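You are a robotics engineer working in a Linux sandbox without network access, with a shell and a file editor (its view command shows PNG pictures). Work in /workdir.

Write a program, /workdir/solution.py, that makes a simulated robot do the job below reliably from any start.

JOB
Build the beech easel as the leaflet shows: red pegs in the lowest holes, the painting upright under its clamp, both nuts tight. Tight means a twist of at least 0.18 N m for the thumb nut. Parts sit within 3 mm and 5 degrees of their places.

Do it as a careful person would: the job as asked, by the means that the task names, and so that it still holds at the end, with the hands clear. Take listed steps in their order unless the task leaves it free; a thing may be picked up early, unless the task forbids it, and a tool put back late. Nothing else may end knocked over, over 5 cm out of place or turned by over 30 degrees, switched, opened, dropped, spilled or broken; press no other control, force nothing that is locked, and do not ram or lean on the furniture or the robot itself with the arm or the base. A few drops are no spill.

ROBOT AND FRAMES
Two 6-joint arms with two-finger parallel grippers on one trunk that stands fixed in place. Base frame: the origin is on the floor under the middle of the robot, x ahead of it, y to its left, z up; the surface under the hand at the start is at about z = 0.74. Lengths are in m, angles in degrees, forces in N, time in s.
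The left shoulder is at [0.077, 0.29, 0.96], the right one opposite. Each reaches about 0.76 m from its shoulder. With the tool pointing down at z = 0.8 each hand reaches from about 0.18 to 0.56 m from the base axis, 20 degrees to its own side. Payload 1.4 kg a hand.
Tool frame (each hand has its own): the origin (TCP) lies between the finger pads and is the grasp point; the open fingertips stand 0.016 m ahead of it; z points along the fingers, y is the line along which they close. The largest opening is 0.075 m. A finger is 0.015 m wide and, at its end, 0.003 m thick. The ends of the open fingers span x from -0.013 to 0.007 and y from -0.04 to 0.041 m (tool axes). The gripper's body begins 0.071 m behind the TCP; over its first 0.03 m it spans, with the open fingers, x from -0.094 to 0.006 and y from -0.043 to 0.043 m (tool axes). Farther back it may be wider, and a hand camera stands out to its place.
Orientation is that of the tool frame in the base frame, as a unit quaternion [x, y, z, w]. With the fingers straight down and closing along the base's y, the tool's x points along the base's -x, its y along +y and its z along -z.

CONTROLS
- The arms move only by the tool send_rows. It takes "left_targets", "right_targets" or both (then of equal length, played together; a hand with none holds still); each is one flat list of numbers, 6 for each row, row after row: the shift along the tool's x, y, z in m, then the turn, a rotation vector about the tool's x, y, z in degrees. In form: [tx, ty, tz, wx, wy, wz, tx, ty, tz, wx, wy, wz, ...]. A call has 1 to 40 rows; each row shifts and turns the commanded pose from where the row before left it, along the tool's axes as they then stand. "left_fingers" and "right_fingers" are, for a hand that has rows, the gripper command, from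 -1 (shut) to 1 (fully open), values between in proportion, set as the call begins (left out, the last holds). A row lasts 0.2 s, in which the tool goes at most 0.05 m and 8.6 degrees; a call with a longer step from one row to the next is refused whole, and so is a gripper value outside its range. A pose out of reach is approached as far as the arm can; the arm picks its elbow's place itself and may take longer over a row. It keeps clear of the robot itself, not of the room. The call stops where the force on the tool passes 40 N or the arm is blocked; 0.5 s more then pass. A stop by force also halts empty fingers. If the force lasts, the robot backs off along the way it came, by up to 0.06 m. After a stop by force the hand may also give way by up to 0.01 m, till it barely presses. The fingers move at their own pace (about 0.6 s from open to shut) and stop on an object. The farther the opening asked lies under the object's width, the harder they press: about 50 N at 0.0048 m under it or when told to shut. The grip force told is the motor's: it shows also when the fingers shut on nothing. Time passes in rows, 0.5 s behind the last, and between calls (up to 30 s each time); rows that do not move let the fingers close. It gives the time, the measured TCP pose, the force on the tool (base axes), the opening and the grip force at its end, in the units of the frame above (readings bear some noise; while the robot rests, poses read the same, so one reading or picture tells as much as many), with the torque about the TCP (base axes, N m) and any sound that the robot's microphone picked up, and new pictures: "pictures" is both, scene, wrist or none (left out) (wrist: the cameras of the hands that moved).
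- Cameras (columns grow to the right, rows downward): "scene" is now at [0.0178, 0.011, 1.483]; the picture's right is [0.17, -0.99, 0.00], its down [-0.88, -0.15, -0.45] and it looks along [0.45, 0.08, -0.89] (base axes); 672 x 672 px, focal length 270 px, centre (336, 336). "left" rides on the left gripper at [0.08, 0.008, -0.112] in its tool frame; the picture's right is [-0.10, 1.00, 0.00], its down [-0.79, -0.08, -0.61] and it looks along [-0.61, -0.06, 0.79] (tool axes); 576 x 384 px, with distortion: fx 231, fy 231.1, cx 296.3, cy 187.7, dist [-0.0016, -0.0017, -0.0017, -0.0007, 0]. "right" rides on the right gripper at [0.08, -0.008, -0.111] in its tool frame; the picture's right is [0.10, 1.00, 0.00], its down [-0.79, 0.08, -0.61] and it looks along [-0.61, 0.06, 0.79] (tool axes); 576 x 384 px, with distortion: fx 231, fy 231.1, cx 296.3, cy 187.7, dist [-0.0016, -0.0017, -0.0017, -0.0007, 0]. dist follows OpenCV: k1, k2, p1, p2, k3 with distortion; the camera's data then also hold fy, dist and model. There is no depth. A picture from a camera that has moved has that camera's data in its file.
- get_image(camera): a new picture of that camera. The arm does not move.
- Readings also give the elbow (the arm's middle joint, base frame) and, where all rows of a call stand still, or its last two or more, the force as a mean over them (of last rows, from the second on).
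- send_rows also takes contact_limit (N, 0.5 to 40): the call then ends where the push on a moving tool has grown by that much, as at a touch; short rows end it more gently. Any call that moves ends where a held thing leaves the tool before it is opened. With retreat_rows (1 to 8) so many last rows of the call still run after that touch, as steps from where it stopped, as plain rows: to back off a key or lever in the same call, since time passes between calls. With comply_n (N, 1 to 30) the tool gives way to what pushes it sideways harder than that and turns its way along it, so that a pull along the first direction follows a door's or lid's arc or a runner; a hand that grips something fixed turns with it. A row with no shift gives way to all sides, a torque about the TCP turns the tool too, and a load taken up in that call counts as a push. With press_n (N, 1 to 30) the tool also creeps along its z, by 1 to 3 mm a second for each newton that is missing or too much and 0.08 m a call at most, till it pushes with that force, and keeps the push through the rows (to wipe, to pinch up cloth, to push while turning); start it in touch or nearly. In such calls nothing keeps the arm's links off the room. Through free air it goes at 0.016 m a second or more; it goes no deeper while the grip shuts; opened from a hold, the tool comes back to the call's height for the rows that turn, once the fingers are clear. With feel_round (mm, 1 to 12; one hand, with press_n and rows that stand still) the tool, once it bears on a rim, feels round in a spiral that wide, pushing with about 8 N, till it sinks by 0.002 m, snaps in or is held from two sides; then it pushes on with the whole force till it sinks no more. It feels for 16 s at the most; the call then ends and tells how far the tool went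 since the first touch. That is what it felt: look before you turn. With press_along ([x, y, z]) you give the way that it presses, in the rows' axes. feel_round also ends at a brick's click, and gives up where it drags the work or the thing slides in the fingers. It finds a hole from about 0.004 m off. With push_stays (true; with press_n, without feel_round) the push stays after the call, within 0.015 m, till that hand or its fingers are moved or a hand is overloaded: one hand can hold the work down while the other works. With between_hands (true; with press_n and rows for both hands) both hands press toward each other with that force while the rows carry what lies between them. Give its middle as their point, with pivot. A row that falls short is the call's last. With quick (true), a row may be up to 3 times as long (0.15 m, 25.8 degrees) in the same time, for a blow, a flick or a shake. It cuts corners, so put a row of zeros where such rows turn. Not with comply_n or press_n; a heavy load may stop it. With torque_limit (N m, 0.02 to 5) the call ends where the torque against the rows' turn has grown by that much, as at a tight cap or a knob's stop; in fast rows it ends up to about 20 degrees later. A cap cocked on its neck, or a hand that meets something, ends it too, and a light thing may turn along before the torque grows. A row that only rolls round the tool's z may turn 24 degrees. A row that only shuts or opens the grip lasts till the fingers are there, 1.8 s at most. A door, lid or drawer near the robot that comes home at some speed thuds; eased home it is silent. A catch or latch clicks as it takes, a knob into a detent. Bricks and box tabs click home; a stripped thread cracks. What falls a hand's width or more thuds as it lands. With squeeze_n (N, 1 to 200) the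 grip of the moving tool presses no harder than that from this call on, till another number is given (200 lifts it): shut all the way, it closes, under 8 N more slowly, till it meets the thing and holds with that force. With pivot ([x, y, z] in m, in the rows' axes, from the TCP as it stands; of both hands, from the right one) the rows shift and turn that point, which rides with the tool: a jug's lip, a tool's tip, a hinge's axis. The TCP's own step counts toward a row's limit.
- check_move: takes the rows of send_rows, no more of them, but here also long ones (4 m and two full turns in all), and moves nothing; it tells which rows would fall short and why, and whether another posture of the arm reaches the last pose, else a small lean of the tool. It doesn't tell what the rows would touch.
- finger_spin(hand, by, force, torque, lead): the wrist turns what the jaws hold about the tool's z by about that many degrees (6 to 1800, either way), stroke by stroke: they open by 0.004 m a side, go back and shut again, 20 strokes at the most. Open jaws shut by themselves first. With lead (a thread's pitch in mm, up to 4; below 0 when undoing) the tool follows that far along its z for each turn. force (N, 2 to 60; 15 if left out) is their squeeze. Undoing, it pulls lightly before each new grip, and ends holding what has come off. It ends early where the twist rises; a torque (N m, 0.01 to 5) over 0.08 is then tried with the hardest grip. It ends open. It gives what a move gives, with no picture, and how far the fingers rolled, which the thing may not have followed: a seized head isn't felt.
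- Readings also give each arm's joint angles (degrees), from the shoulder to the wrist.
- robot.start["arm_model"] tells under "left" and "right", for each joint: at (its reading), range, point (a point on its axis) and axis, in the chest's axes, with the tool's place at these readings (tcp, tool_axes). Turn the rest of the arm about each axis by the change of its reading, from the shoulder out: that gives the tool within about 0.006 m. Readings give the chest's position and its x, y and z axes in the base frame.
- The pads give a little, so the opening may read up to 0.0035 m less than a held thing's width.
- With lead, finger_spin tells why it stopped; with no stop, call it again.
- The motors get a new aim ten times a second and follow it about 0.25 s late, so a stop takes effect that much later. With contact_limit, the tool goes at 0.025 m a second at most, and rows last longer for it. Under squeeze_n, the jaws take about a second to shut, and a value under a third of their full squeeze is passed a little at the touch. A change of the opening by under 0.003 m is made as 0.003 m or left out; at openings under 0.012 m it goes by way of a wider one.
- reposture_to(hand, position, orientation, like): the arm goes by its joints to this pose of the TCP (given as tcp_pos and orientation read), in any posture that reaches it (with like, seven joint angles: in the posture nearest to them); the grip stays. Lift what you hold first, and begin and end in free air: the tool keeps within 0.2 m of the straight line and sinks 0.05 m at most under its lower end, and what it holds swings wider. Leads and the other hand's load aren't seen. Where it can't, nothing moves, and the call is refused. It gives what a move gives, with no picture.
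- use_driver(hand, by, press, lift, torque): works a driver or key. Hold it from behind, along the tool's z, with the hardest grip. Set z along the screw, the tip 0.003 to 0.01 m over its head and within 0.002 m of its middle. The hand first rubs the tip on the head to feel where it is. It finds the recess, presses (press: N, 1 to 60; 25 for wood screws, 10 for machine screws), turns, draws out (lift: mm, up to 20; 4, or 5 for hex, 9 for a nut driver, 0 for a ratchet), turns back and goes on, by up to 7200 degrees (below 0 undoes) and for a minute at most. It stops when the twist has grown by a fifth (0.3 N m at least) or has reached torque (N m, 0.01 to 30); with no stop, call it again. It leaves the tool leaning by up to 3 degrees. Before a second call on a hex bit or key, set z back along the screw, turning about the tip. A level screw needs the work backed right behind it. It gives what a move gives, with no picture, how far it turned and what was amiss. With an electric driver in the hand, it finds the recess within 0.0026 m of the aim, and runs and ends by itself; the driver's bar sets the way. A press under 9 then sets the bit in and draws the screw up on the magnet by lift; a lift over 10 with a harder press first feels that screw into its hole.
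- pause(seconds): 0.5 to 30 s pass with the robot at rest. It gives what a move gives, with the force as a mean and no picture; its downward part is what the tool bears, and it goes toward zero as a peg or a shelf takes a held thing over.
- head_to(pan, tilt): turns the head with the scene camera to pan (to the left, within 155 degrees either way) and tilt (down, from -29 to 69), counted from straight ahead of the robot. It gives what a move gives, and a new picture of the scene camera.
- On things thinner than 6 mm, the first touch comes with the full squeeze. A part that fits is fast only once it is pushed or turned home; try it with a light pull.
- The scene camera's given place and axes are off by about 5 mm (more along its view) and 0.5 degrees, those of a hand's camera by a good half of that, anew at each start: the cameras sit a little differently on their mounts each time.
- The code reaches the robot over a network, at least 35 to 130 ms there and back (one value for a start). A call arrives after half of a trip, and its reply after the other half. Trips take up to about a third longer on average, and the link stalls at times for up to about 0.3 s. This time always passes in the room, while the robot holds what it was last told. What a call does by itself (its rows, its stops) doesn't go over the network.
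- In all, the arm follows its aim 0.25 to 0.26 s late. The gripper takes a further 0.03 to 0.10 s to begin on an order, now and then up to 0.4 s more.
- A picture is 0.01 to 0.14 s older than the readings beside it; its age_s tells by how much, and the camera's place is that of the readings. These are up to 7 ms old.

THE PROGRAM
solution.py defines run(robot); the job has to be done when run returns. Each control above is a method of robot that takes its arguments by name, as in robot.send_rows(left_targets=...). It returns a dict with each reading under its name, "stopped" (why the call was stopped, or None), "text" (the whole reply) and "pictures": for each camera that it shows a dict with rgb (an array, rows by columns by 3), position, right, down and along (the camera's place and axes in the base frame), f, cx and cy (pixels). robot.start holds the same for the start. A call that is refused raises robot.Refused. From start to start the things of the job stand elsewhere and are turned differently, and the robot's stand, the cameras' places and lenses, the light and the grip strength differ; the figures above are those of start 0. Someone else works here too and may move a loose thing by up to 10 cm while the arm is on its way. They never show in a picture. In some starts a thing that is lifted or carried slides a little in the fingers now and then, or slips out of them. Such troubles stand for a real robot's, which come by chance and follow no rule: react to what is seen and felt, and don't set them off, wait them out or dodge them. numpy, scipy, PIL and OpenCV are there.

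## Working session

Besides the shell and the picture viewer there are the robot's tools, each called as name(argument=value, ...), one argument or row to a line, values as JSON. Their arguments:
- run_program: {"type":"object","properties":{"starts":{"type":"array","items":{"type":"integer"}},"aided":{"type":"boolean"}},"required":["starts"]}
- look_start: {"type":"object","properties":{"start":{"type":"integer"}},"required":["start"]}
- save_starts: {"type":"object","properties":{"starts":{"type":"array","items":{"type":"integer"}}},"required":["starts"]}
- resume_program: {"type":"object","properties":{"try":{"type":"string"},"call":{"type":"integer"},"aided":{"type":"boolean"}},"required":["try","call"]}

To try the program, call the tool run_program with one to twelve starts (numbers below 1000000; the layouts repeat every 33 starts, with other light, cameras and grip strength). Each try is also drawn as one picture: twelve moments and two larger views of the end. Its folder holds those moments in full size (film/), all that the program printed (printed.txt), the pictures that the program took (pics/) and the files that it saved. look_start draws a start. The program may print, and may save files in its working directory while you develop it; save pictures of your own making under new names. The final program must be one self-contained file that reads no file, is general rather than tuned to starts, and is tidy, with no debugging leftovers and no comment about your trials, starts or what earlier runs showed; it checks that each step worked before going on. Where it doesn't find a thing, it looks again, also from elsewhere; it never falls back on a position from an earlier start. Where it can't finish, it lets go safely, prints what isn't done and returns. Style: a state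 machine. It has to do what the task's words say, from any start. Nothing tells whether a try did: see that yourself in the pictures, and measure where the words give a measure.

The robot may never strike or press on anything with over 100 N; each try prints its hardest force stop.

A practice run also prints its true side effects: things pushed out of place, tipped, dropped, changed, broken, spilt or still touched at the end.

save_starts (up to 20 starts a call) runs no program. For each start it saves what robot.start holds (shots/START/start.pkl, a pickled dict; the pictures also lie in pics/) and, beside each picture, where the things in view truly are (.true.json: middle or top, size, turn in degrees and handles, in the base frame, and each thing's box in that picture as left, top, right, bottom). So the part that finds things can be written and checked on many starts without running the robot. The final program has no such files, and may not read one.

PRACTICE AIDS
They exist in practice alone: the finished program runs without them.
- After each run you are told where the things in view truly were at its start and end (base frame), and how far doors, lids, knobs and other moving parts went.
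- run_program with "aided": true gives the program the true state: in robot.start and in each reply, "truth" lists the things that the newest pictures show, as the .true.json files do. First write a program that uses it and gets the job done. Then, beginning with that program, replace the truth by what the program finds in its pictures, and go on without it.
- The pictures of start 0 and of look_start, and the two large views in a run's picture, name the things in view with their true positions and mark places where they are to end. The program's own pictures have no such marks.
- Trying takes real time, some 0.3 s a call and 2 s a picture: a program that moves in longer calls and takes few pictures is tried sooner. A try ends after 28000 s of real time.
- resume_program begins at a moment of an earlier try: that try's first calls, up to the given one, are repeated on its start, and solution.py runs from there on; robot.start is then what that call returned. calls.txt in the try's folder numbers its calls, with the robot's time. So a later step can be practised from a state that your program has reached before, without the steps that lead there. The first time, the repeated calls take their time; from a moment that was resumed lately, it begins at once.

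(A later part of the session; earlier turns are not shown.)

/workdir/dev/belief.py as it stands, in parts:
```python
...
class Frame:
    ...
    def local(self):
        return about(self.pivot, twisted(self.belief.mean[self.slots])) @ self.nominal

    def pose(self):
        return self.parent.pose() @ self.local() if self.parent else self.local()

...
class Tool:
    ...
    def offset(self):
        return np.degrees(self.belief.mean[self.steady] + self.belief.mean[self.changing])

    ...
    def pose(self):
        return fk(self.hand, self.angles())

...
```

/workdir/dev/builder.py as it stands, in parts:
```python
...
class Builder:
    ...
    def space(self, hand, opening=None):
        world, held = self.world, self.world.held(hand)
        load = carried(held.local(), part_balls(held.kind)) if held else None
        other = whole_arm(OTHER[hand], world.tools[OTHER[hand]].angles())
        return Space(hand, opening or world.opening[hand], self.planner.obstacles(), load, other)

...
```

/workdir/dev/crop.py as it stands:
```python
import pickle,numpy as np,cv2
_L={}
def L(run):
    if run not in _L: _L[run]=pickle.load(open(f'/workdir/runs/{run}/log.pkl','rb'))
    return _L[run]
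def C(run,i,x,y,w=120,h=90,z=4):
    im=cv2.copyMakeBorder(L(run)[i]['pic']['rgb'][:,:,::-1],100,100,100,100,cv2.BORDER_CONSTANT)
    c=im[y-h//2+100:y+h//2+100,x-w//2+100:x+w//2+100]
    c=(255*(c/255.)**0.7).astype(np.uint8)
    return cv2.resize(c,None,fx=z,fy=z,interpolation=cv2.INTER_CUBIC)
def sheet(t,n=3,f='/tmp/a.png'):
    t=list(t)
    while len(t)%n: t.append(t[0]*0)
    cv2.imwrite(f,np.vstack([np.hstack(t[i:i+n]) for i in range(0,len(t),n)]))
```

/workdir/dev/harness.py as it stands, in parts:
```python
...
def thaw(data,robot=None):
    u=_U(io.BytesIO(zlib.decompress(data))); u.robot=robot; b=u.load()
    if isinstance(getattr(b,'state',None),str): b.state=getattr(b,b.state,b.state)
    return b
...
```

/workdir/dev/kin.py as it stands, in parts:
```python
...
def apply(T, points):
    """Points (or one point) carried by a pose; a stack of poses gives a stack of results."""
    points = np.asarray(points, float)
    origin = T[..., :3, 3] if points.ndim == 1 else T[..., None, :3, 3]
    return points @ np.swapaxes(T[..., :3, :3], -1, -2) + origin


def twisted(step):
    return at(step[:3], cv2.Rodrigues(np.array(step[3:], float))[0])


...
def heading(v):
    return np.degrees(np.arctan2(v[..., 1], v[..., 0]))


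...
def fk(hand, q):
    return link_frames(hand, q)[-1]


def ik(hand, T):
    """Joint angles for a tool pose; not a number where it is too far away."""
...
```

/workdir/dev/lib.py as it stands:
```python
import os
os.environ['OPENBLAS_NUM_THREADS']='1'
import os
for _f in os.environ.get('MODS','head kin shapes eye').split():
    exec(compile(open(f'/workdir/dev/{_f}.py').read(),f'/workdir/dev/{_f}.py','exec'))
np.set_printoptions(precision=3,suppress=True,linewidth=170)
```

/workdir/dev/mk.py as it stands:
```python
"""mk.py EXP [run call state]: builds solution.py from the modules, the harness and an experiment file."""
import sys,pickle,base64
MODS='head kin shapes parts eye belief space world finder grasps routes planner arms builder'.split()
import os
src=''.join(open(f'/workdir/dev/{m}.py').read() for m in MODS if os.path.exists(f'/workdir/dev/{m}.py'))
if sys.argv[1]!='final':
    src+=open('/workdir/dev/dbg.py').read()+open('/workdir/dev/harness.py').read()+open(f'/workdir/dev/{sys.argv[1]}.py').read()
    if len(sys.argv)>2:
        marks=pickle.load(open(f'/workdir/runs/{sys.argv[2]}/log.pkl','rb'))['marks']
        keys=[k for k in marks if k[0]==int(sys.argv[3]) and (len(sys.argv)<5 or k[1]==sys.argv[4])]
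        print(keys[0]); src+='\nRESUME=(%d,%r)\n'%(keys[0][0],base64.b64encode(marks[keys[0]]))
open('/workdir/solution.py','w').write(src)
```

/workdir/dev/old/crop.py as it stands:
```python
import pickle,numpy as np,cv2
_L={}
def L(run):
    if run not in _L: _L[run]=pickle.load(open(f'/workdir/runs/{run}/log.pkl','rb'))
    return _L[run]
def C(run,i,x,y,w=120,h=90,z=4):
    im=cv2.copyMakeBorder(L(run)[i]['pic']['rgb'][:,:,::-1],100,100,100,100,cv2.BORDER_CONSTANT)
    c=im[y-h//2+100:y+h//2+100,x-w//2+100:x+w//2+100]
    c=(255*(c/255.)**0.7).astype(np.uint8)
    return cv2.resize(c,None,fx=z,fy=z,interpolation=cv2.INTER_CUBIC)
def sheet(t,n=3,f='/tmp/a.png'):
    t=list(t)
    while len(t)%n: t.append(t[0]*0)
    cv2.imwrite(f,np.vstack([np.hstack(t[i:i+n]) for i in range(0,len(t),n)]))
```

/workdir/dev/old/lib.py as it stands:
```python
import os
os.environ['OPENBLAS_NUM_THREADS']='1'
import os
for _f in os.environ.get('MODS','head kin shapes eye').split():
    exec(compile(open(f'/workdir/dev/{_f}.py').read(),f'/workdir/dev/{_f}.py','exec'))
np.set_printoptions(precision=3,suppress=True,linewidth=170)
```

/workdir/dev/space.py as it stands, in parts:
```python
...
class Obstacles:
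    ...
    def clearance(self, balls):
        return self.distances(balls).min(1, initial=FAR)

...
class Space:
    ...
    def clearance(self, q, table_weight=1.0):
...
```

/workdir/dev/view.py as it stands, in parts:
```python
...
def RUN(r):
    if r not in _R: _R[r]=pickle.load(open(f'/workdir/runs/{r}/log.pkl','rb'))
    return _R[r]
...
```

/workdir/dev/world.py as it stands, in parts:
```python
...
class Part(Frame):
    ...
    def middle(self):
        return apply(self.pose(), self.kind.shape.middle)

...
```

```bash
cd /workdir/dev; cat > t_transit.py <<'E'
from view import *
r='028_start0'
L=RUN(r)
b=thaw([v for k,v in L['marks'].items() if k==(270,'offer')][0])
w=b.world; m=b.move; hand=m.hand
log=[l for l in L['log'] if l[0] in (270,271)]
kw=log[1][2]; rows=np.array(kw[hand+'_targets']).reshape(-1,6)
T=fk(hand,b.arms.aim[hand]); off=w.tools[hand].offset()
print('sill',w.sill.pose()[:3,3],heading(w.sill.pose()[:3,0]))
for p in w.parts: print(p.kind.name,p.seat,p.middle())
sp=b.space(hand)
for i,row in enumerate(rows):
    T=T@twisted(np.r_[row[:3],np.radians(row[3:])]); q=ik(hand,T)+off
    P=fk(hand,q)@m.part.local()
    print(i+1,q.round(0),fk(hand,q)[:3,3].round(3),'ends',apply(P,[(0,0,-.021),(0,0,.222)]).round(3).ravel(),'%.3f'%sp.clearance(q[None])[0])
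print(log[1][3]['text'])
E
python3 t_transit.py; ls ../runs/030_start0/film ../runs/028_start0/film
```

```text
sill [0.311 0.169 0.74 ] 88.98046728067499
sill 0 [0.311 0.169 0.754]
foot 0 [0.364 0.112 0.754]
foot 1 [0.366 0.223 0.754]
dipper rail 0 [0.449 0.168 0.757]
upright 1 [0.349 0.225 0.869]
upright None [0.504 0.423 0.79 ]
peg None [0.399 0.019 0.748]
peg None [0.323 0.02  0.748]
ledge None [ 0.617 -0.156  0.751]
painting None [0.604 0.381 0.79 ]
clamp None [ 0.427 -0.284  0.751]
head rail None [0.548 0.195 0.746]
nut None [ 0.557 -0.077  0.749]
nut None [ 0.548 -0.258  0.749]
cup None [ 0.301 -0.286  0.757]
1 [-37.  53.  80.  49.  58.  80.] [0.483 0.465 0.807] ends [0.564 0.315 0.797 0.45  0.53  0.801] 0.037
2 [-37.  52.  80.  49.  59.  79.] [0.484 0.464 0.809] ends [0.562 0.313 0.797 0.451 0.529 0.803] 0.037
3 [-36.  51.  81.  49.  60.  78.] [0.485 0.462 0.811] ends [0.56  0.311 0.797 0.453 0.528 0.807] 0.038
4 [-36.  50.  81.  48.  61.  78.] [0.485 0.461 0.814] ends [0.558 0.307 0.796 0.455 0.527 0.812] 0.039
5 [-35.  49.  82.  48.  62.  76.] [0.487 0.458 0.819] ends [0.555 0.304 0.796 0.458 0.526 0.818] 0.040
6 [-34.  47.  82.  47.  63.  75.] [0.488 0.455 0.824] ends [0.551 0.299 0.795 0.462 0.524 0.826] 0.041
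7 [-33.  45.  83.  46.  65.  73.] [0.49  0.452 0.831] ends [0.546 0.295 0.795 0.467 0.521 0.837] 0.038
8 [-32.  43.  84.  45.  68.  71.] [0.491 0.448 0.84 ] ends [0.54  0.291 0.794 0.472 0.517 0.85 ] 0.037
9 [-30.  40.  86.  44.  71.  69.] [0.493 0.443 0.85 ] ends [0.534 0.288 0.793 0.478 0.513 0.865] 0.035
10 [-28.  37.  87.  43.  74.  66.] [0.495 0.438 0.862] ends [0.527 0.286 0.793 0.484 0.507 0.883] 0.035
11 [-26.  34.  89.  41.  77.  63.] [0.497 0.433 0.876] ends [0.521 0.286 0.793 0.49  0.5   0.903] 0.037
12 [-24.  30.  90.  40.  81.  59.] [0.498 0.427 0.892] ends [0.515 0.289 0.794 0.495 0.492 0.925] 0.041
13 [-22.  26.  92.  38.  85.  56.] [0.499 0.422 0.909] ends [0.51  0.293 0.798 0.498 0.483 0.95 ] 0.048
14 [-20.  22.  94.  37.  89.  52.] [0.498 0.416 0.928] ends [0.505 0.3   0.803 0.501 0.472 0.975] 0.050
15 [-17.  18.  96.  35.  93.  49.] [0.497 0.411 0.947] ends [0.502 0.309 0.811 0.501 0.461 1.   ] 0.050
16 [-15.  14.  98.  33.  97.  45.] [0.495 0.406 0.967] ends [0.499 0.319 0.821 0.5   0.45  1.026] 0.050
17 [-13.  10. 100.  32. 101.  41.] [0.492 0.401 0.987] ends [0.497 0.329 0.833 0.496 0.438 1.05 ] 0.050
18 [-11.   6. 101.  30. 105.  38.] [0.487 0.396 1.007] ends [0.495 0.34  0.846 0.491 0.428 1.073] 0.050
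19 [ -9.   2. 103.  29. 108.  35.] [0.482 0.392 1.025] ends [0.493 0.349 0.86  0.485 0.418 1.093] 0.050
20 [ -7.  -1. 104.  27. 112.  32.] [0.476 0.389 1.041] ends [0.491 0.358 0.874 0.478 0.409 1.111] 0.050
21 [ -5.  -3. 105.  26. 114.  30.] [0.471 0.386 1.056] ends [0.489 0.366 0.887 0.471 0.402 1.127] 0.050
22 [ -4.  -6. 107.  25. 117.  28.] [0.465 0.384 1.068] ends [0.486 0.372 0.899 0.464 0.395 1.14 ] 0.050
23 [ -3.  -8. 107.  24. 119.  26.] [0.46  0.382 1.078] ends [0.483 0.377 0.909 0.457 0.39  1.151] 0.050
24 [ -2.  -9. 108.  24. 120.  24.] [0.455 0.38  1.086] ends [0.481 0.382 0.918 0.452 0.387 1.159] 0.050
25 [ -1. -11. 109.  23. 122.  23.] [0.451 0.379 1.093] ends [0.479 0.385 0.925 0.448 0.384 1.165] 0.050
26 [ -0. -12. 109.  23. 123.  22.] [0.449 0.379 1.097] ends [0.478 0.387 0.93  0.444 0.381 1.17 ] 0.050
27 [ -0. -12. 110.  23. 123.  22.] [0.446 0.378 1.101] ends [0.476 0.389 0.934 0.441 0.38  1.174] 0.050
28 [  0. -13. 110.  22. 124.  21.] [0.444 0.378 1.104] ends [0.475 0.391 0.936 0.439 0.379 1.177] 0.050
29 [  1. -13. 110.  22. 124.  21.] [0.443 0.377 1.106] ends [0.474 0.392 0.939 0.437 0.378 1.179] 0.050
30 [  1. -11. 110.  25. 125.  23.] [0.443 0.372 1.085] ends [0.463 0.383 0.916 0.442 0.373 1.158] 0.050
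31 [  3. -11. 110.  25. 125.  23.] [0.444 0.364 1.081] ends [0.463 0.375 0.912 0.444 0.366 1.154] 0.050
32 [  5. -10. 110.  25. 125.  23.] [0.446 0.351 1.075] ends [0.462 0.361 0.906 0.447 0.353 1.148] 0.050
33 [  8.  -9. 111.  26. 125.  24.] [0.448 0.331 1.066] ends [0.46  0.341 0.897 0.451 0.333 1.139] 0.050
34 [ 12.  -8. 111.  27. 126.  25.] [0.449 0.304 1.054] ends [0.456 0.314 0.884 0.454 0.305 1.127] 0.039
35 [ 17.  -6. 111.  27. 127.  25.] [0.446 0.271 1.04 ] ends [0.448 0.282 0.87  0.455 0.271 1.113] 0.036
36 [ 23.  -4. 112.  28. 128.  27.] [0.44  0.235 1.024] ends [0.435 0.248 0.854 0.451 0.233 1.096] 0.046
37 [ 29.  -2. 112.  29. 128.  28.] [0.429 0.198 1.008] ends [0.418 0.216 0.839 0.443 0.194 1.08 ] 0.045
38 [ 34.  -1. 113.  30. 129.  29.] [0.414 0.165 0.993] ends [0.399 0.188 0.825 0.431 0.158 1.064] 0.037
39 [ 39.   1. 113.  31. 130.  30.] [0.399 0.138 0.98 ] ends [0.38  0.166 0.813 0.417 0.127 1.05 ] 0.046
40 [ 44.   2. 113.  32. 130.  30.] [0.384 0.117 0.97 ] ends [0.364 0.15  0.804 0.403 0.104 1.039] 0.039
time_s: 712.8
left_tcp_pos: [0.4891, 0.4311, 0.869]
left_orientation: [0.701, -0.693, 0.163, -0.044]
left_wrist_force: [-0.9, 0.3, 0.3]
left_wrist_torque: [-0.01, -0.01, -0.05]
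left_opening: 0.0
left_grasp_force: 35.3
left_joint angles: [-27.9, 36.9, 0.0, 85.5, 46.8, 73.7, 64.4]
left_elbow: [0.218, 0.383, 1.171]
right_tcp_pos: [0.1439, -0.5241, 1.0007]
right_orientation: [0.581, 0.813, -0.011, 0.005]
right_wrist_force: [-0.4, -0.6, 0.0]
right_wrist_torque: [0.02, 0.05, 0.01]
right_opening: 0.0396
right_grasp_force: 0.0
right_joint angles: [-69.3, 1.5, 0.0, 98.2, 79.2, 90.8, 1.8]
right_elbow: [0.0699, -0.325, 1.2239]
left joints allow a turn about the tool's z of: [190.0, -50.0]
chest position: [-0.0, 0.0001, 0.96]
chest axes: [[1.0, 0.0, 0.0], [0.0, 1.0, 0.0], [0.0, 0.0, 1.0]]
head pan, tilt: [0.0, 58.1]
stopped in row 11 (left hand): the held thing left the tool; the commanded pose is now the measured one
../runs/028_start0/film:
00_0s.png
01_31s.png
02_65s.png
03_104s.png
04_140s.png
05_184s.png
06_239s.png
07_297s.png
08_370s.png
09_487s.png
10_604s.png
11_717s.png

../runs/030_start0/film:
00_683s.png
01_683s.png
02_683s.png
03_720s.png
04_720s.png
05_720s.png
06_720s.png
07_720s.png
08_720s.png
09_720s.png
10_720s.png
11_720s.png
```

View /workdir/runs/030_start0/film.png

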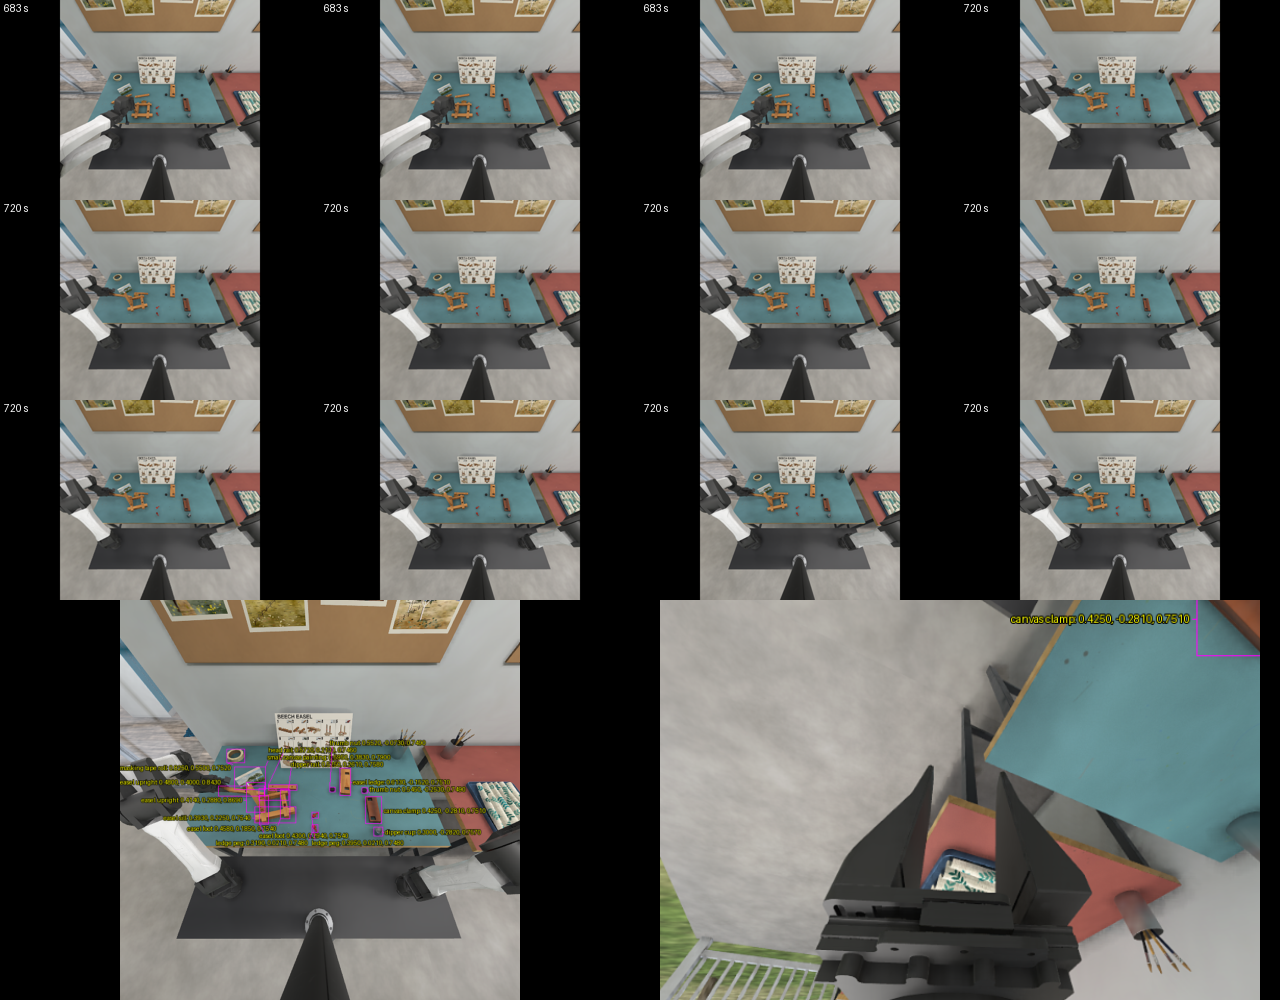

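```bash
cd /workdir; python3 dev/mk.py e1 027_start0 263 choose
```

```text
(263, 'choose')
```

resume_program(
  try="027_start0",
  call=263,
  aided=true,
)

```text
start 0: the program ran to its end; ended at 1602 s after 280 calls; force stops 0; side effects: none; picture: runs/031_start0/film.png
truly, at the start (base frame, m): easel sill middle [0.465, -0.088, 0.754], turned 79.0 degrees; easel foot middle [0.364, 0.382, 0.754], turned -140.0 degrees; easel foot middle [0.373, -0.097, 0.754], turned -171.0 degrees; dipper rail middle [0.264, -0.058, 0.754], turned -69.0 degrees; dipper cup middle [0.3, -0.282, 0.757], turned -91.0 degrees; easel upright middle [0.495, 0.245, 0.752], turned -91.0 degrees; ledge peg middle [0.3, 0.157, 0.748], turned -100.0 degrees; easel upright middle [0.496, 0.285, 0.752], turned -90.0 degrees; ledge peg middle [0.343, 0.198, 0.748], turned -107.0 degrees; easel ledge middle [0.613, -0.152, 0.751], turned 174.0 degrees; small canvas painting middle [0.595, 0.383, 0.79], turned -51.0 degrees; canvas clamp middle [0.425, -0.281, 0.751], turned -1.0 degrees; head rail middle [0.471, 0.126, 0.746], turned 130.0 degrees; thumb nut middle [0.552, -0.073, 0.749], turned -55.0 degrees; thumb nut middle [0.545, -0.253, 0.749], turned -137.0 degrees
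truly, at the end (base frame, m): easel sill middle [0.322, -0.004, 0.841], turned 20.0 degrees; easel foot middle [0.397, 0.028, 0.77], turned 14.0 degrees; easel foot middle [0.406, 0.039, 0.886], turned 44.0 degrees; dipper rail middle [0.479, 0.07, 0.824], turned 90.0 degrees; dipper cup middle [0.3, -0.282, 0.757], turned -91.0 degrees; easel upright middle [0.466, -0.06, 0.886], turned -152.0 degrees; ledge peg middle [0.414, -0.005, 0.767], turned -42.0 degrees; easel upright middle [0.448, -0.077, 0.761], turned -177.0 degrees; ledge peg middle [0.425, 0.007, 0.886], turned 117.0 degrees; easel ledge middle [0.547, -0.163, 0.831], turned 88.0 degrees; small canvas painting middle [0.595, 0.383, 0.79], turned -51.0 degrees; canvas clamp middle [0.425, -0.281, 0.751], turned -1.0 degrees; head rail middle [0.583, 0.196, 0.746], turned 98.0 degrees; thumb nut middle [0.552, -0.073, 0.749], turned -55.0 degrees; thumb nut middle [0.545, -0.253, 0.749], turned -137.0 degrees; leaflet middle [0.819, 0.03, 0.873], turned -90.0 degrees
s so far: 1
  #527 stops so far: 1
  look#527 sill:0.00 foot:0.00 foot:0.00 dipp:0.00 upri:0.00 upri:0.00 ledg:0.38 pain:0.22 nut:0.01 
  find scene nut:LOST nut:LOST
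  #528 stops so far: 1
  look#528 foot:0.00 dipp:0.01 ledg:0.04 pain:0.12 
  find right nut:0.97@[ 0.55 -0.08] up[0 0 1] nut:0.86@[ 0.54 -0.26] up[0 0 1]
#528 1507s choose 
Trouble: no way to take the ledge.
#528 1507s recover 
#528 1507s search 
  #529 stops so far: 1
  #530 stops so far: 1
  look#530 sill:0.00 foot:0.00 foot:0.00 dipp:0.00 upri:0.00 upri:0.00 ledg:0.38 pain:0.22 nut:0.01 
  find scene nut:LOST nut:LOST
  #531 stops so far: 1
  look#531 foot:0.00 dipp:0.01 ledg:0.05 pain:0.11 
  find right nut:0.97@[ 0.55 -0.08] up[0 0 1] nut:0.89@[ 0.54 -0.26] up[0 0 1]
#531 1526s choose 
Trouble: no way to take the ledge.
#531 1526s recover 
#531 1526s search 
  #532 stops so far: 1
  #533 stops so far: 1
  look#533 sill:0.00 foot:0.00 foot:0.00 dipp:0.00 upri:0.00 upri:0.00 ledg:0.38 pain:0.21 nut:0.02 
  find scene nut:LOST nut:LOST
  #534 stops so far: 1
  look#534 foot:0.00 dipp:0.02 ledg:0.04 pain:0.12 
  find right nut:0.96@[ 0.55 -0.08] up[0 0 1] nut:0.87@[ 0.54 -0.26] up[0 0 1]
#534 1545s choose 
Trouble: no way to take the ledge.
#534 1545s recover 
#534 1545s search 
  #535 stops so far: 1
  #536 stops so far: 1
  look#536 sill:0.00 foot:0.00 foot:0.00 dipp:0.00 upri:0.00 upri:0.00 ledg:0.37 pain:0.23 nut:0.02 
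  find scene nut:LOST nut:LOST
  #537 stops so far: 1
  look#537 foot:0.00 dipp:0.02 ledg:0.04 pain:0.13 
  find right nut:0.96@[ 0.55 -0.08] up[0 0 1] nut:0.88@[ 0.54 -0.26] up[0 0 1]
#537 1564s choose 
Trouble: no way to take the ledge.
#537 1564s recover 
#537 1564s search 
  #538 stops so far: 1
  #539 stops so far: 1
  look#539 sill:0.00 foot:0.00 foot:0.00 dipp:0.00 upri:0.00 upri:0.00 ledg:0.38 pain:0.22 nut:0.02 
  find scene nut:LOST nut:LOST
  #540 stops so far: 1
  look#540 foot:0.00 dipp:0.02 ledg:0.04 pain:0.12 
  find right nut:0.96@[ 0.55 -0.08] up[0 0 1] nut:0.89@[ 0.54 -0.26] up[0 0 1]
#540 1583s choose 
Trouble: no way to take the ledge.
#540 1583s recover 
#540 1583s search 
  #541 stops so far: 1
  #542 stops so far: 1
  look#542 sill:0.00 foot:0.00 foot:0.00 dipp:0.00 upri:0.00 upri:0.00 ledg:0.38 pain:0.22 nut:0.02 
  find scene nut:LOST nut:LOST
  #543 stops so far: 1
  look#543 foot:0.00 dipp:0.02 ledg:0.04 pain:0.11 
  find right nut:0.97@[ 0.55 -0.08] up[0 0 1] nut:0.88@[ 0.54 -0.26] up[0 0 1]
#543 1602s choose 
Trouble: no way to take the ledge.
```

```bash
cd /workdir; grep -v "stops so far: 1$" runs/031_start0/printed.txt | grep -v -E "^#.*(take|release|align|insert)" | cut -c1-150 | head -210
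```

```text
#263 685s choose 
#263 685s approach upright left seat 0
  look#265 upri:0.93 sill[5.4 0.6 0.1] upri[ 8.2 -1.4  0. ]
  look#266 upri:0.94 sill[5.4 0.7 0.1] upri[ 8.2 -1.4  0. ]
  settle 2.8 1.0 [ 0.  -0.   0.2  0.1  0.9  0.2]
  look#270 upri:0.95 sill[5.4 0.7 0.1] upri[ 8.9 -0.3  0.6]
#270 709s offer upright left seat 0
  look#272 upri:0.86 pain:0.39 sill[5.5 0.7 0.1] upri[5.2 0.1 1.5]
  look#274 upri:0.88 sill[5.5 0.7 0.1] upri[ 4.9 -0.4  1.3]
   #276 r3 2.7 3 24 / 9 -12 0  at 1.7 3.1 24.4 / 10.8 -10.2 -0.4  F 1 -0 -1
   #279 r3 2.7 3 19.7 / 9 -12 0  at 1.3 4.1 18.8 / 8.9 -12.1 -0.2  F 1 -0 -0
   #281 r3 -3 1.5 19.7 / 9 -12 0  at 1.1 4 18.9 / 8.9 -12.1 -0.2  F 1 1 -1
   #283 r3 -1.2 -4.5 19.5 / 9 -12 0  at 0.5 0.3 18 / 9.4 -11.7 -0.5  F -1 0 -0
   #285 r3 -3 -2.5 16 / 5.4 -7.2 0  at -0.1 -0 14.6 / 5.4 -7.8 0.2  F -1 0 -0
   #286 r3 -1.5 -1.5 11 / 1.3 -1.8 0  at -0.5 -0.6 8.5 / 1.6 -2 0.3  F -1 0 -1
  look#287 upri:0.82 pain:0.31 sill[6.4 0.8 0.1] upri[5.4 0.1 1.2]
   #287 r3 SEEN h=11.7  at 0.4 3.4 11.2 / 1.2 -2.3 -0.8  F -1 -1 -0
#287 750s seat upright left seat 0
  look#288 upri:0.82 pain:0.27 sill[5.8 0.4 0.1] upri[ 5.7 -0.3  0.8]
   #288 r3 SEEN h=1.2  at 0 2.8 1.2 / 0.2 -0.3 -0.9  F -0 1 4
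  look#290 upri:0.78 pain:0.32 sill[6.  0.2 0.2] upri[6.4 0.5 0.8]
#290 756s choose 
#290 756s approach peg left seat 1
  look#291 peg:0.11 peg:0.83 sill[5.9 0.1 0.2] peg[ 4.6 -0.7  0. ]
  look#292 peg:0.10 peg:0.82 sill[5.8 0.1 0.2] peg[ 4.6 -0.7  0. ]
  settle 1.0 [ 0.5 -0.4 -0.7  0.2 -0.1  0.1]
  look#295 peg:0.82 sill[5.9 0.1 0.2] peg[ 5.1 -0.9 -1.6]
#295 773s offer peg left seat 1
  look#297 peg:0.70 sill[6.  0.1 0.2] peg[ 8.3 -2.  -1.2]
  look#299 peg:0.62 sill[6.  0.1 0.2] peg[ 8.6 -2.6 -1.9]
   #301 r1 -3.5 -25 0 / 0 0 18  at -3.4 -25.8 0.8 / 1.6 -0.5 17.9  F 0 -1 -0
   #303 r1 -3.5 -21.3 0 / 0 0 18  at -3.5 -21.3 -0.2 / 2.8 -1.5 17.6  F 0 0 -0
   #306 r1 4 -21.3 0 / 0 0 18  at 1.8 -22 0.9 / 1.8 -0.6 17.5  F -0 1 -1
   #308 r1 3.5 -18 0 / 0 0 14.4  at 1 -20.9 1.5 / -0.7 0.7 14.7  F -1 0 -1
   #309 r1 1.5 -14 0 / 0 0 3  at 2.5 -19.8 -1.5 / -1.2 -0.3 3  F -1 -1 -0
  look#310 peg:0.74 sill[ 6.3 -0.5  0.2] peg[ 9.  -3.1 -1.6]
   #310 r1 SEEN h=23.9  at 5.2 -23.8 -2.7 / -1.4 -0.3 2.5  F -0 -1 -1
#310 807s withdraw peg left seat 1
  look#312 peg:0.74 sill[ 6.3 -0.5  0.1] peg[ 8.8 -3.3 -1.5]
#312 811s offer peg left seat 1
  look#314 peg:0.67 sill[ 6.1 -0.3  0.1] peg[ 8.7 -3.3 -1.1]
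   #316 r0 0 -25 -3.5 / -18 0 0  at 0.1 -24.3 -3.1 / -16.1 -1.1 -0.3  F -0 0 -0
   #319 r0 0 -21.3 -3.5 / -18 0 0  at 0.5 -22.7 -3.9 / -16.1 -1.3 -0.8  F -1 0 -0
   #322 r0 0 -21.3 4 / -18 0 0  at 0.1 -22.1 3 / -16.4 1.8 -0  F 0 -1 -1
   #324 r0 0 -18 3.5 / -14.4 0 0  at -0 -21.2 1.7 / -15.8 2 0.4  F -1 -0 -1
   #325 r0 0 -14 1.5 / -3 0 0  at -0 -20 0.9 / -4.3 -0.2 -0  F -1 -1 0
  look#326 peg:0.69 sill[ 3.2 -0.5  3.7] peg[ 6.1 -2.4  1.9]
   #326 r0 SEEN h=23.6  at 0.6 -23.3 3.5 / -4.2 -0.2 -0.6  F -1 -1 -1
#326 839s withdraw peg left seat 1
  look#328 peg:0.64 sill[3.8 0.4 3.4] peg[ 6.6 -2.1  1. ]
#328 844s offer peg left seat 1
  look#330 peg:0.70 sill[4.7 2.5 2.9] peg[ 7.  -0.2  0.4]
   #332 r2 3.5 -25 0 / 0 0 -18  at 3.5 -25 -0.1 / 1.1 -0.5 -18.5  F -1 3 1
   #335 r2 3.5 -21.3 0 / 0 0 -18  at 3.2 -21.8 -0.4 / -0.1 0.1 -18.1  F 0 0 -1
   #336 r2 -4 -21.3 0 / 0 0 -18  at -3.2 -21.7 -0.1 / 0.5 -0.3 -17.8  F -1 -1 0
   #338 r2 -3.5 -18 0 / 0 0 -14.4  at -2.1 -18.2 0.1 / 2.6 0.4 -14.7  F 0 -1 -0
   #339 r2 -1.5 -14 -0 / 0 0 -3  at -3.1 -12.2 -0.5 / 0.5 -0 -3.3  F 1 -0 -1
  look#340 peg:0.67 sill[ 5.2 -0.6  2.7] peg[ 7.1 -2.9  1.1]
   #340 r2 SEEN h=14.2  at -1.7 -14 -0.6 / 0.6 0.1 -3.2  F 1 1 -2
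#340 871s seat peg left seat 1
  look#341 peg:0.46 sill[ 4.5 -0.8  2.5] peg[ 6.3 -3.1  0.7]
   #341 r2 SEEN h=1.5  at -1.6 -1.5 -1.9 / -0.1 -0.2 -0.5  F -1 -0 -1
  look#343 peg:0.76 sill[ 4.2 -0.4  2.3] peg[ 3.9 -0.1  1.8]
#343 879s choose 
#344 886s approach peg right seat None
  look#346 peg:0.76 sill[ 5.9 -1.   1.7] peg[ 4.6 -2.1 -0.1]
  look#347 peg:0.71 sill[ 6.  -1.1  1.6] peg[ 4.5 -2.1 -0.1]
  settle 0.6 [-0.1  0.   0.6 -0.1 -0.1  0.1]
  look#350 peg:0.76 sill[ 6.  -1.1  1.6] peg[ 5.2 -2.   1.2]
#350 905s lay peg right seat None
  look#352 upri:0.29 peg:0.67 sill[ 5.9 -0.9  1.4] peg[ 4.5 -2.4  1.8]
  look#355 upri:0.24 peg:0.76 sill[ 5.8 -0.9  1.4] peg[ 4.7 -2.7 -0. ]
#355 922s choose 
#355 922s approach peg right seat 0
  look#356 peg:0.85 sill[ 5.6 -0.9  1.3] peg[ 4.2 -2.6  0. ]
  look#357 peg:0.80 sill[ 5.6 -0.9  1.3] peg[ 4.1 -2.6  0. ]
  settle 1.3 [ 0.3 -0.1 -1.2 -0.1 -0.1 -0.1]
  look#360 peg:0.81 sill[ 5.5 -0.9  1.3] peg[ 4.4 -2.6 -0.7]
#360 933s offer peg right seat 0
  look#361 peg:0.71 pain:0.27 sill[ 5.5 -0.9  1.3] peg[ 7.  -0.1 -0.9]
  look#363 peg:0.73 sill[ 5.5 -0.9  1.2] peg[ 6.8  0.  -0.4]
   #365 r2 3.5 -25 0 / 0 0 -18  at 1.4 -23.8 -0.7 / 1.6 1.2 -17.9  F 1 0 0
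   #368 r2 3.5 -21.3 0 / 0 0 -18  at 2.8 -22.1 -0.3 / 1.9 1.2 -17.8  F -0 -0 -0
   #371 r2 -4 -21.3 0 / 0 0 -18  at -2.8 -22.6 0.7 / 2.9 1.1 -17.7  F 1 -0 -0
   #373 r2 -3.5 -18 0 / 0 0 -14.4  at -2.1 -20.6 -0.2 / -0.1 -0.5 -14.5  F -1 0 -0
   #374 r2 -1.5 -14 -0 / 0 0 -3  at -0.2 -18.9 1.3 / -1.2 -0.3 -3.5  F 0 0 -1
  look#375 peg:0.78 sill[ 5.  -1.1  1.2] peg[ 5.9 -1.2 -0.1]
   #375 r2 SEEN h=23.1  at -2 -23 1.3 / -1.1 -0 -2.1  F -1 1 -0
#375 964s withdraw peg right seat 0
  look#377 peg:0.73 sill[ 5.  -0.6  1.2] peg[ 5.5 -0.3 -0.3]
#377 968s offer peg right seat 0
  look#379 peg:0.63 sill[5.3 0.3 1.2] peg[ 6.   0.3 -0.4]
   #381 r0 0 -25 -3.5 / -18 0 0  at -0.1 -25.8 -3.2 / -15.8 -0.7 -0.1  F -0 0 -0
   #382 r0 0 -21.3 -3.5 / -18 0 0  at 0.3 -22 -3.5 / -15 -0.5 0.1  F 0 0 1
   #385 r0 0 -21.3 4 / -18 0 0  at 0.9 -23.1 2.6 / -15.2 -1.1 0.1  F -1 0 -1
   #387 r0 0 -18 3.5 / -14.4 0 0  at 0.9 -19.4 1.5 / -13.6 -1.1 -0.2  F -1 -1 -1
   #388 r0 0 -14 1.5 / -3 0 0  at 1.5 -18.3 3.2 / -3.8 -0.4 -0.4  F 0 -1 -0
  look#389 peg:0.73 sill[ 3.4 -1.8  4.3] peg[ 4.4 -1.1  2.9]
   #389 r0 SEEN h=23.0  at 2.9 -22.8 6.2 / -3.5 -0.2 1.5  F 1 1 0
#389 992s withdraw peg right seat 0
  look#391 peg:0.64 sill[ 3.1 -2.4  4.3] peg[ 3.9 -2.7  2.5]
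#391 996s offer peg right seat 0
  look#393 peg:0.82 sill[ 3.  -2.5  4.3] peg[ 4.  -2.7  2.7]
   #394 r1 -3.5 -25 0 / 0 0 18  at -3.9 -25.5 0.7 / 1.1 -0.2 18  F -2 2 1
   #395 r1 -3.5 -21.3 0 / 0 0 18  at -4.5 -21.5 0.2 / 1.8 0.6 18.1  F 2 -2 -1
   #397 r1 4 -21.3 0 / 0 0 18  at 3.8 -21.7 -0.1 / 0.8 -0.3 18.1  F -2 1 -0
   #399 r1 3.5 -18 0 / 0 0 14.4  at 5.1 -20.6 -1.8 / 0.1 -1.1 14.1  F -1 1 0
   #400 r1 1.5 -14 0 / 0 0 3  at -0.2 -19.8 -4.8 / -1.1 0.3 2.1  F -0 -1 -2
  look#401 peg:0.80 sill[ 3.7 -0.4  4.3] peg[ 4.4 -0.6  2.7]
   #401 r1 SEEN h=23.3  at 5.7 -23.1 -3.1 / -0.6 0.7 3  F -1 -1 -1
#401 1018s withdraw peg right seat 0
  look#403 peg:0.76 sill[ 3.5 -1.1  4.3] peg[ 4.6 -2.   2.7]
#403 1022s offer peg right seat 0
  look#405 peg:0.76 sill[ 3.9 -0.9  4.2] peg[ 5.  -1.   2.1]
   #407 r2 3.5 -25 0 / 0 0 -18  at 2.8 -24.9 -0.3 / 0.5 -0.1 -17.9  F 0 -0 -0
   #410 r2 3.5 -21.3 0 / 0 0 -18  at 2.7 -23.1 -0.4 / 1.1 0.1 -18  F -1 1 -0
   #413 r2 -4 -21.3 0 / 0 0 -18  at -0.7 -22.7 0.5 / 2.1 0.1 -17.8  F 1 -0 -1
   #415 r2 -3.5 -18 0 / 0 0 -14.4  at -4.2 -18.7 0.1 / 0.3 -0 -14.5  F -1 -0 -1
   #416 r2 -1.5 -14 -0 / 0 0 -3  at 0.6 -18.5 0.6 / -1.1 -0.3 -3  F 1 -3 1
  look#417 peg:0.78 sill[ 4.2 -1.1  4.1] peg[ 5.1 -1.4  2.5]
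   #417 r2 SEEN h=23.2  at -2.8 -23.1 3.3 / -0.8 -0.2 -1.3  F 1 -2 -0
#417 1050s withdraw peg right seat 0
  look#419 peg:0.69 sill[ 4.2 -0.8  4.1] peg[ 4.9 -1.2  2.4]
#419 1054s offer peg right seat 0
  look#421 peg:0.58 sill[ 5.1 -0.   4. ] peg[ 6.5 -0.7  1.8]
   #423 r0 0 -25 -3.5 / -18 0 0  at 0.2 -25.6 -3.3 / -17.2 -0.6 -0  F 1 -1 -1
   #426 r0 0 -21.3 -3.5 / -18 0 0  at -0.7 -22 -3.5 / -15.9 -0.3 -0.1  F -0 0 -1
   #427 r0 0 -21.3 4 / -18 0 0  at -0.4 -21.9 3.5 / -16.1 -0.6 -0  F -0 -0 0
   #429 r0 0 -18 3.5 / -14.4 0 0  at 0.4 -20.5 2.7 / -15 -1.1 -0.4  F -1 -1 -1
   #430 r0 0 -14 1.5 / -3 0 0  at 2.2 -18.8 1.7 / -4.1 -0.3 -0.5  F 0 -2 -1
  look#431 peg:0.73 sill[ 1.6 -1.1  9. ] peg[ 2.8 -1.4  6.5]
   #431 r0 SEEN h=23.1  at 2.1 -22.9 6.5 / -3.3 -0 0.4  F 1 -0 -0
#431 1078s withdraw peg right seat 0
  look#433 peg:0.67 sill[ 1.4 -2.7  9. ] peg[ 3.7 -3.2  7.2]
#433 1082s offer peg right seat 0
  look#435 peg:0.82 sill[ 1.3 -2.5  8.9] peg[ 1.9 -2.6  6.7]
   #436 r1 -3.5 -25 0 / 0 0 18  at -3.1 -24.9 0.7 / 1.6 0.2 18.1  F 0 -1 0
   #439 r1 -3.5 -21.3 0 / 0 0 18  at -4.6 -22.3 0.3 / 2.3 0.7 18.1  F -1 1 0
   #441 r1 4 -21.3 0 / 0 0 18  at 1.8 -21.3 0.2 / 1.5 0.4 18.1  F 1 -1 0
   #443 r1 3.5 -18 0 / 0 0 14.4  at 3.2 -19.2 -3.9 / 0.4 -0.1 14.4  F -1 -1 -0
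   #444 r1 1.5 -14 0 / 0 0 3  at 1.1 -16.5 -6.5 / -0 0.4 2.7  F 1 -2 -1
  look#445 peg:0.79 sill[ 2.  -1.7  8.8] peg[ 3.6 -0.8  6.5]
   #445 r1 SEEN h=15.0  at 0.8 -14.9 -1.5 / 0.9 0.8 2.2  F 0 -1 -1
#445 1108s seat peg right seat 0
  look#446 peg:0.54 sill[ 2.4 -1.3  8.8] peg[ 3.  -0.9  6.6]
   #446 r1 SEEN h=1.0  at 0.4 -1 -1.2 / -0.1 0.4 0.7  F 0 -3 -2
  look#448 peg:0.46 sill[ 2.4 -0.8  8.7] peg[ 2.  -1.7  7.2]
#448 1115s choose 
#448 1115s search peg right seat 0
  look#450  sill[ 2.5 -1.   8.5] peg[ 2.1 -1.8  7. ]
  find scene pain:0.88@[0.79 0.14] up[0 1 0]
#450 1126s choose 
#450 1126s approach ledge right seat None
  look#451 ledg:0.85 pain:0.13 sill[ 2.7 -0.8  8.5] ledg[ 3.5 -5.5  0. ]
  look#452 ledg:0.82 pain:0.07 sill[ 2.7 -0.8  8.5] ledg[ 3.4 -5.5  0. ]
  settle 1.3 [ 0.2  0.5  1.2 -0.   0.1 -0.2]
  look#455 ledg:0.70 pain:0.06 sill[ 2.7 -0.8  8.5] ledg[ 2.3 -6.3  0. ]
#455 1145s lay ledge right seat None
  look#456 ledg:0.81 sill[ 2.7 -0.8  8.4] ledg[ 2.  -3.8 -0.3]
  look#459 ledg:0.84 sill[ 2.7 -0.8  8.4] ledg[ 2.4 -4.4  0.5]
#459 1158s choose 
#459 1158s approach ledge right seat 0
  look#461 ledg:0.88 pain:0.17 sill[ 6.4 -7.   6.4] ledg[ 1.6 -4.6  0.5]
  look#462 ledg:0.68 pain:0.05 head:0.21 sill[ 6.5 -6.8  6. ] ledg[ 1.6 -4.5  0.5]
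  settle 3.8 1.9 0.9 [-0.3 -0.2 -0.4 -0.1  0.7  0.2]
  look#467 ledg:0.72 pain:0.03 sill[ 6.2 -4.8  5.6] ledg[ 1.5 -4.8  1.3]
#467 1187s offer ledge right seat 0
  look#468 ledg:0.48 sill[ 5.1 -2.5  5.5] ledg[ 9.1 -2.7  3.5]
  look#470 ledg:0.51 sill[ 5.2 -2.5  5.5] ledg[ 9.1 -1.8  4. ]
   #474 r0 0 0 195.2 / 0 0 0  at -2.9 1.2 193.4 / -0.6 1.9 -0.1  F 1 -0 -0
   #475 r0 0 0 178.2 / 0 0 0  at 6.2 -0.4 189.2 / -1.6 -1 0.4  F -1 -1 2
  look#476 ledg:0.51 sill[ 6.1 -0.5  5.5] ledg[ 9.3 -2.6  4.7]
   #476 r0 SEEN h=191.1  at 4.5 1 190.1 / -1.7 -1 1.4  F 1 0 2
#476 1210s withdraw ledge right seat 0
  look#478 ledg:0.53 sill[ 5.4 -2.   5.5] ledg[ 8.7 -1.9  4.3]
#478 1213s offer ledge right seat 0
  look#480 ledg:0.49 sill[ 4.6 -1.6  5.5] ledg[ 8.7 -2.4  4.4]
   #484 r1 1.2 1.2 195.2 / 0 0 0  at 0.7 2 193.5 / 0.3 0.5 0  F -0 0 -2
   #485 r1 1.2 1.2 178.2 / 0 0 0  at -0.6 3.2 177.1 / 0.2 0.6 0.1  F 1 -1 -1
  look#486 ledg:0.51 sill[ 4.5 -0.8  5.5] ledg[ 8.4 -2.1  4.9]
   #486 r1 SEEN h=178.3  at -1.9 3.3 177.9 / 0.4 0.5 -0.1  F -0 1 -1
#486 1227s seat ledge right seat 0
  #487 stops so far: 1 | stopped in row 39 (right hand): the arm was blocked; the commanded pose is now the measured one
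Trouble: the right arm stopped: stopped in row 39 (right hand): the arm was blocked; the commanded pose is now the measured one.
#487 1236s recover ledge right seat 0
  look#489 upri:0.21 upri:0.05 ledg:0.12 sill[ -9.5 -35.8   5.5] ledg[ 5.  -6.4 26.3]
#489 1239s lay ledge right seat None
  look#490 sill:0.03 upri:0.12 ledg:0.03 pain:0.05 head:0.00 sill[-82.5  84.5 -81.6] ledg[ -2.9  27.5 -74.6]
  look#493 sill:0.12 foot:0.13 dipp:0.08 upri:0.07 upri:0.07 ledg:0.10 pain:0.04 head:0.00 sill[-82.5  81.7 -81.6] ledg[ -5.   29.2 -75.5]
#493 1257s choose 
#493 1257s search ledge right seat None
  look#496 sill:0.00 foot:0.04 foot:0.00 dipp:0.00 upri:0.00 upri:0.00 ledg:0.15 nut:0.36 sill[-82.5  81.7 -81.6]
  find scene ledg:LOST head:0.86@[ 0.49 -0.02] up[0 0 1] nut:LOST
  find scene ledg:0.85@[0.51 0.1 ] up[ 0  0 -1] nut:LOST
  find scene nut:LOST
  look#497 foot:0.15 dipp:0.01 ledg:0.13 head:0.38 sill[-82.5  81.7 -81.6] ledg[ 16.1 267.6 -75.5]
  find right nut:LOST
  look#498 sill:0.00 foot:0.03 foot:0.00 dipp:0.08 upri:0.04 upri:0.01 ledg:0.07 head:0.29 sill[-82.5  81.7 -81.6] ledg[ 16.3 267.7 -75.5]
  find right nut:LOST
  look#500 foot:0.00 dipp:0.00 upri:0.00 ledg:0.06 pain:0.25 head:0.00 nut:0.00 sill[-30.5 179.7 -81.6]
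  find left ledg:0.88@[ 0.56 -0.21] up[0 0 1] head:0.99@[0.59 0.19] up[0 0 1] nut:LOST
  find left nut:LOST
  look#502 sill:0.00 foot:0.00 foot:0.00 dipp:0.03 upri:0.03 peg:0.00 ledg:0.04 head:0.04 cup:0.35 sill[-24.5 178.6 -82.6]
  find right ledg:LOST nut:0.89@[ 0.54 -0.08] up[1 0 0]
  find right ledg:LOST
  look#503 nut:0.00 sill[-24.5 178.6 -82.6]
  find right ledg:0.85@[ 0.53 -0.14] up[0 1 0] nut:LOST
  find right nut:LOST
  look#505 foot:0.00 foot:0.00 dipp:0.00 peg:0.00 ledg:0.09 pain:0.23 clam:0.03 nut:0.32 sill[-24.5 178.6 -82.6] ledg[ 17.4  64.  -62. ]
  find left nut:LOST nut:LOST
```

View /workdir/runs/031_start0/film.png

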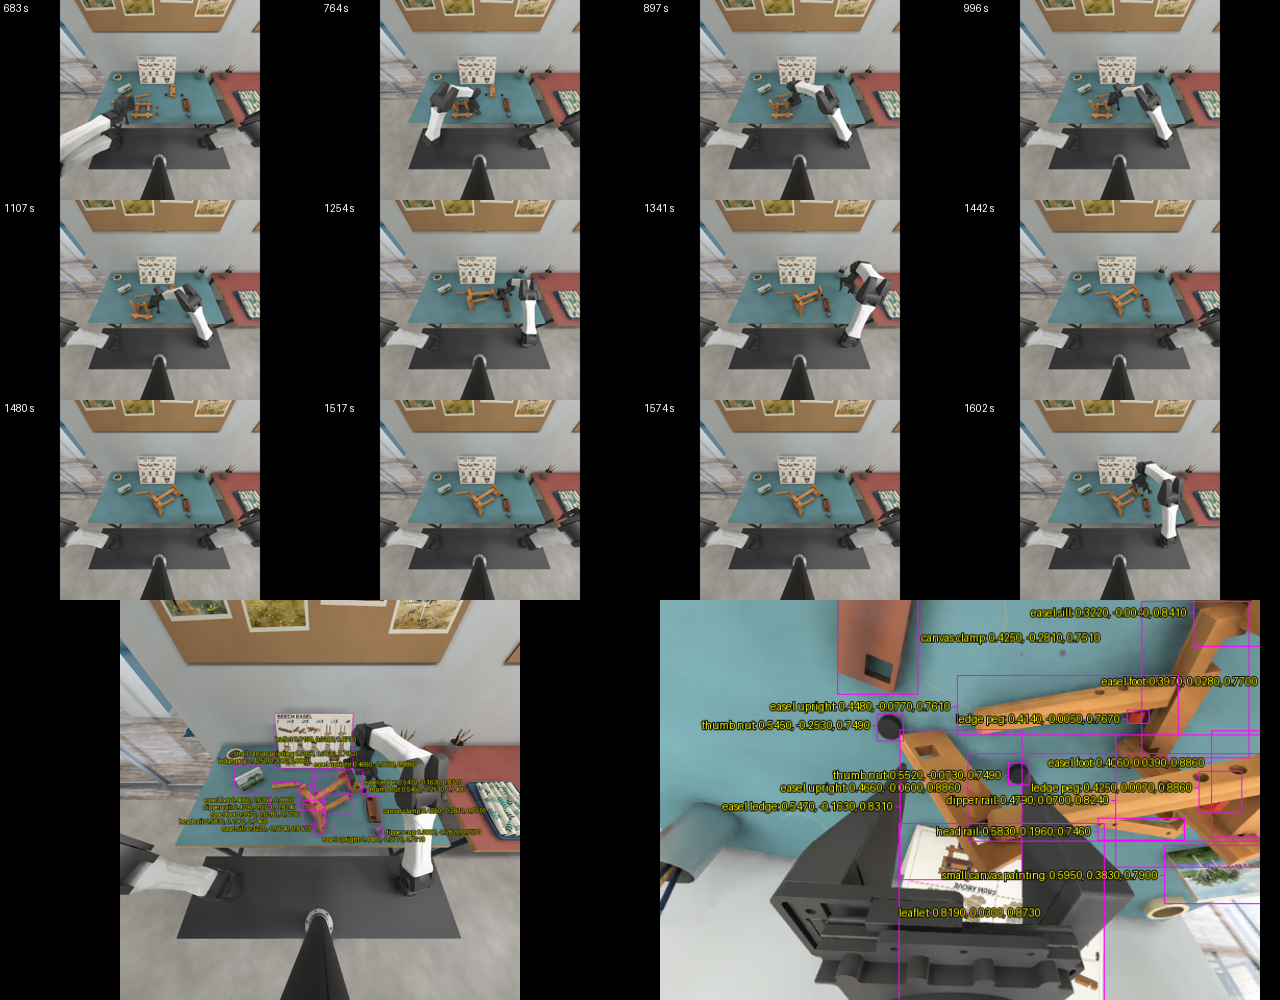

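```bash
cd /workdir/dev; python3 view.py 031_start0 470 486 489 310 && python3 - <<'E'
import pickle
L=pickle.load(open('/workdir/runs/031_start0/log.pkl','rb'))
for n,name,kw,r in L['log']:
    if n in (486,487,488,489):
        print(n,name,r['right_tcp_pos'],r['right_orientation'],r['right_wrist_force'],r['right_wrist_torque'])
        if r.get('truth'): print([(t['name'][-6:],t['centre'],t['yaw'],t.get('tilt')) for t in r['truth'] if t['name'] in ('easel sill','easel ledge','easel upright')])
E
```

```text
486 send_rows [0.3284, 0.0867, 1.0012] [-0.59, 0.679, 0.289, 0.328] [-0.8, -0.1, -1.4] [-0.05, 0.01, 0.0]
[('l sill', [0.294, 0.17, 0.754], 84.0, 0), ('pright', [0.336, 0.223, 0.869], -94.0, 0), ('pright', [0.325, 0.111, 0.868], -94.0, 0), (' ledge', [0.337, 0.161, 0.987], 84.0, 1)]
487 send_rows [0.3535, 0.1589, 0.9786] [0.557, -0.527, -0.378, -0.519] [-1.0, -2.3, 2.9] [-0.1, 0.18, 0.02]
[('l sill', [0.306, 0.195, 0.754], 84.0, 0), ('pright', [0.35, 0.266, 0.869], -96.0, 10), ('pright', [0.344, 0.159, 0.868], -96.0, 13), (' ledge', [0.361, 0.234, 0.979], 87.0, 12)]
488 reposture_to [0.3534, 0.1588, 0.9799] [0.557, -0.525, -0.38, -0.52] [-0.7, -2.9, 1.0] [-0.07, 0.05, 0.01]
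[('l sill', [0.307, 0.198, 0.754], 84.0, 0), ('pright', [0.351, 0.268, 0.869], -96.0, 9), ('pright', [0.345, 0.161, 0.869], -96.0, 12), (' ledge', [0.361, 0.234, 0.979], 87.0, 12)]
489 send_rows [0.3521, 0.1555, 0.9846] [0.559, -0.537, -0.379, -0.505] [0.4, 0.1, -0.5] [-0.03, 0.04, 0.05]
[('l sill', [0.308, 0.205, 0.754], 84.0, 0), ('pright', [0.35, 0.27, 0.869], -96.0, 7), ('pright', [0.343, 0.162, 0.869], -96.0, 9), (' ledge', [0.359, 0.231, 0.98], 87.0, 9)]
```

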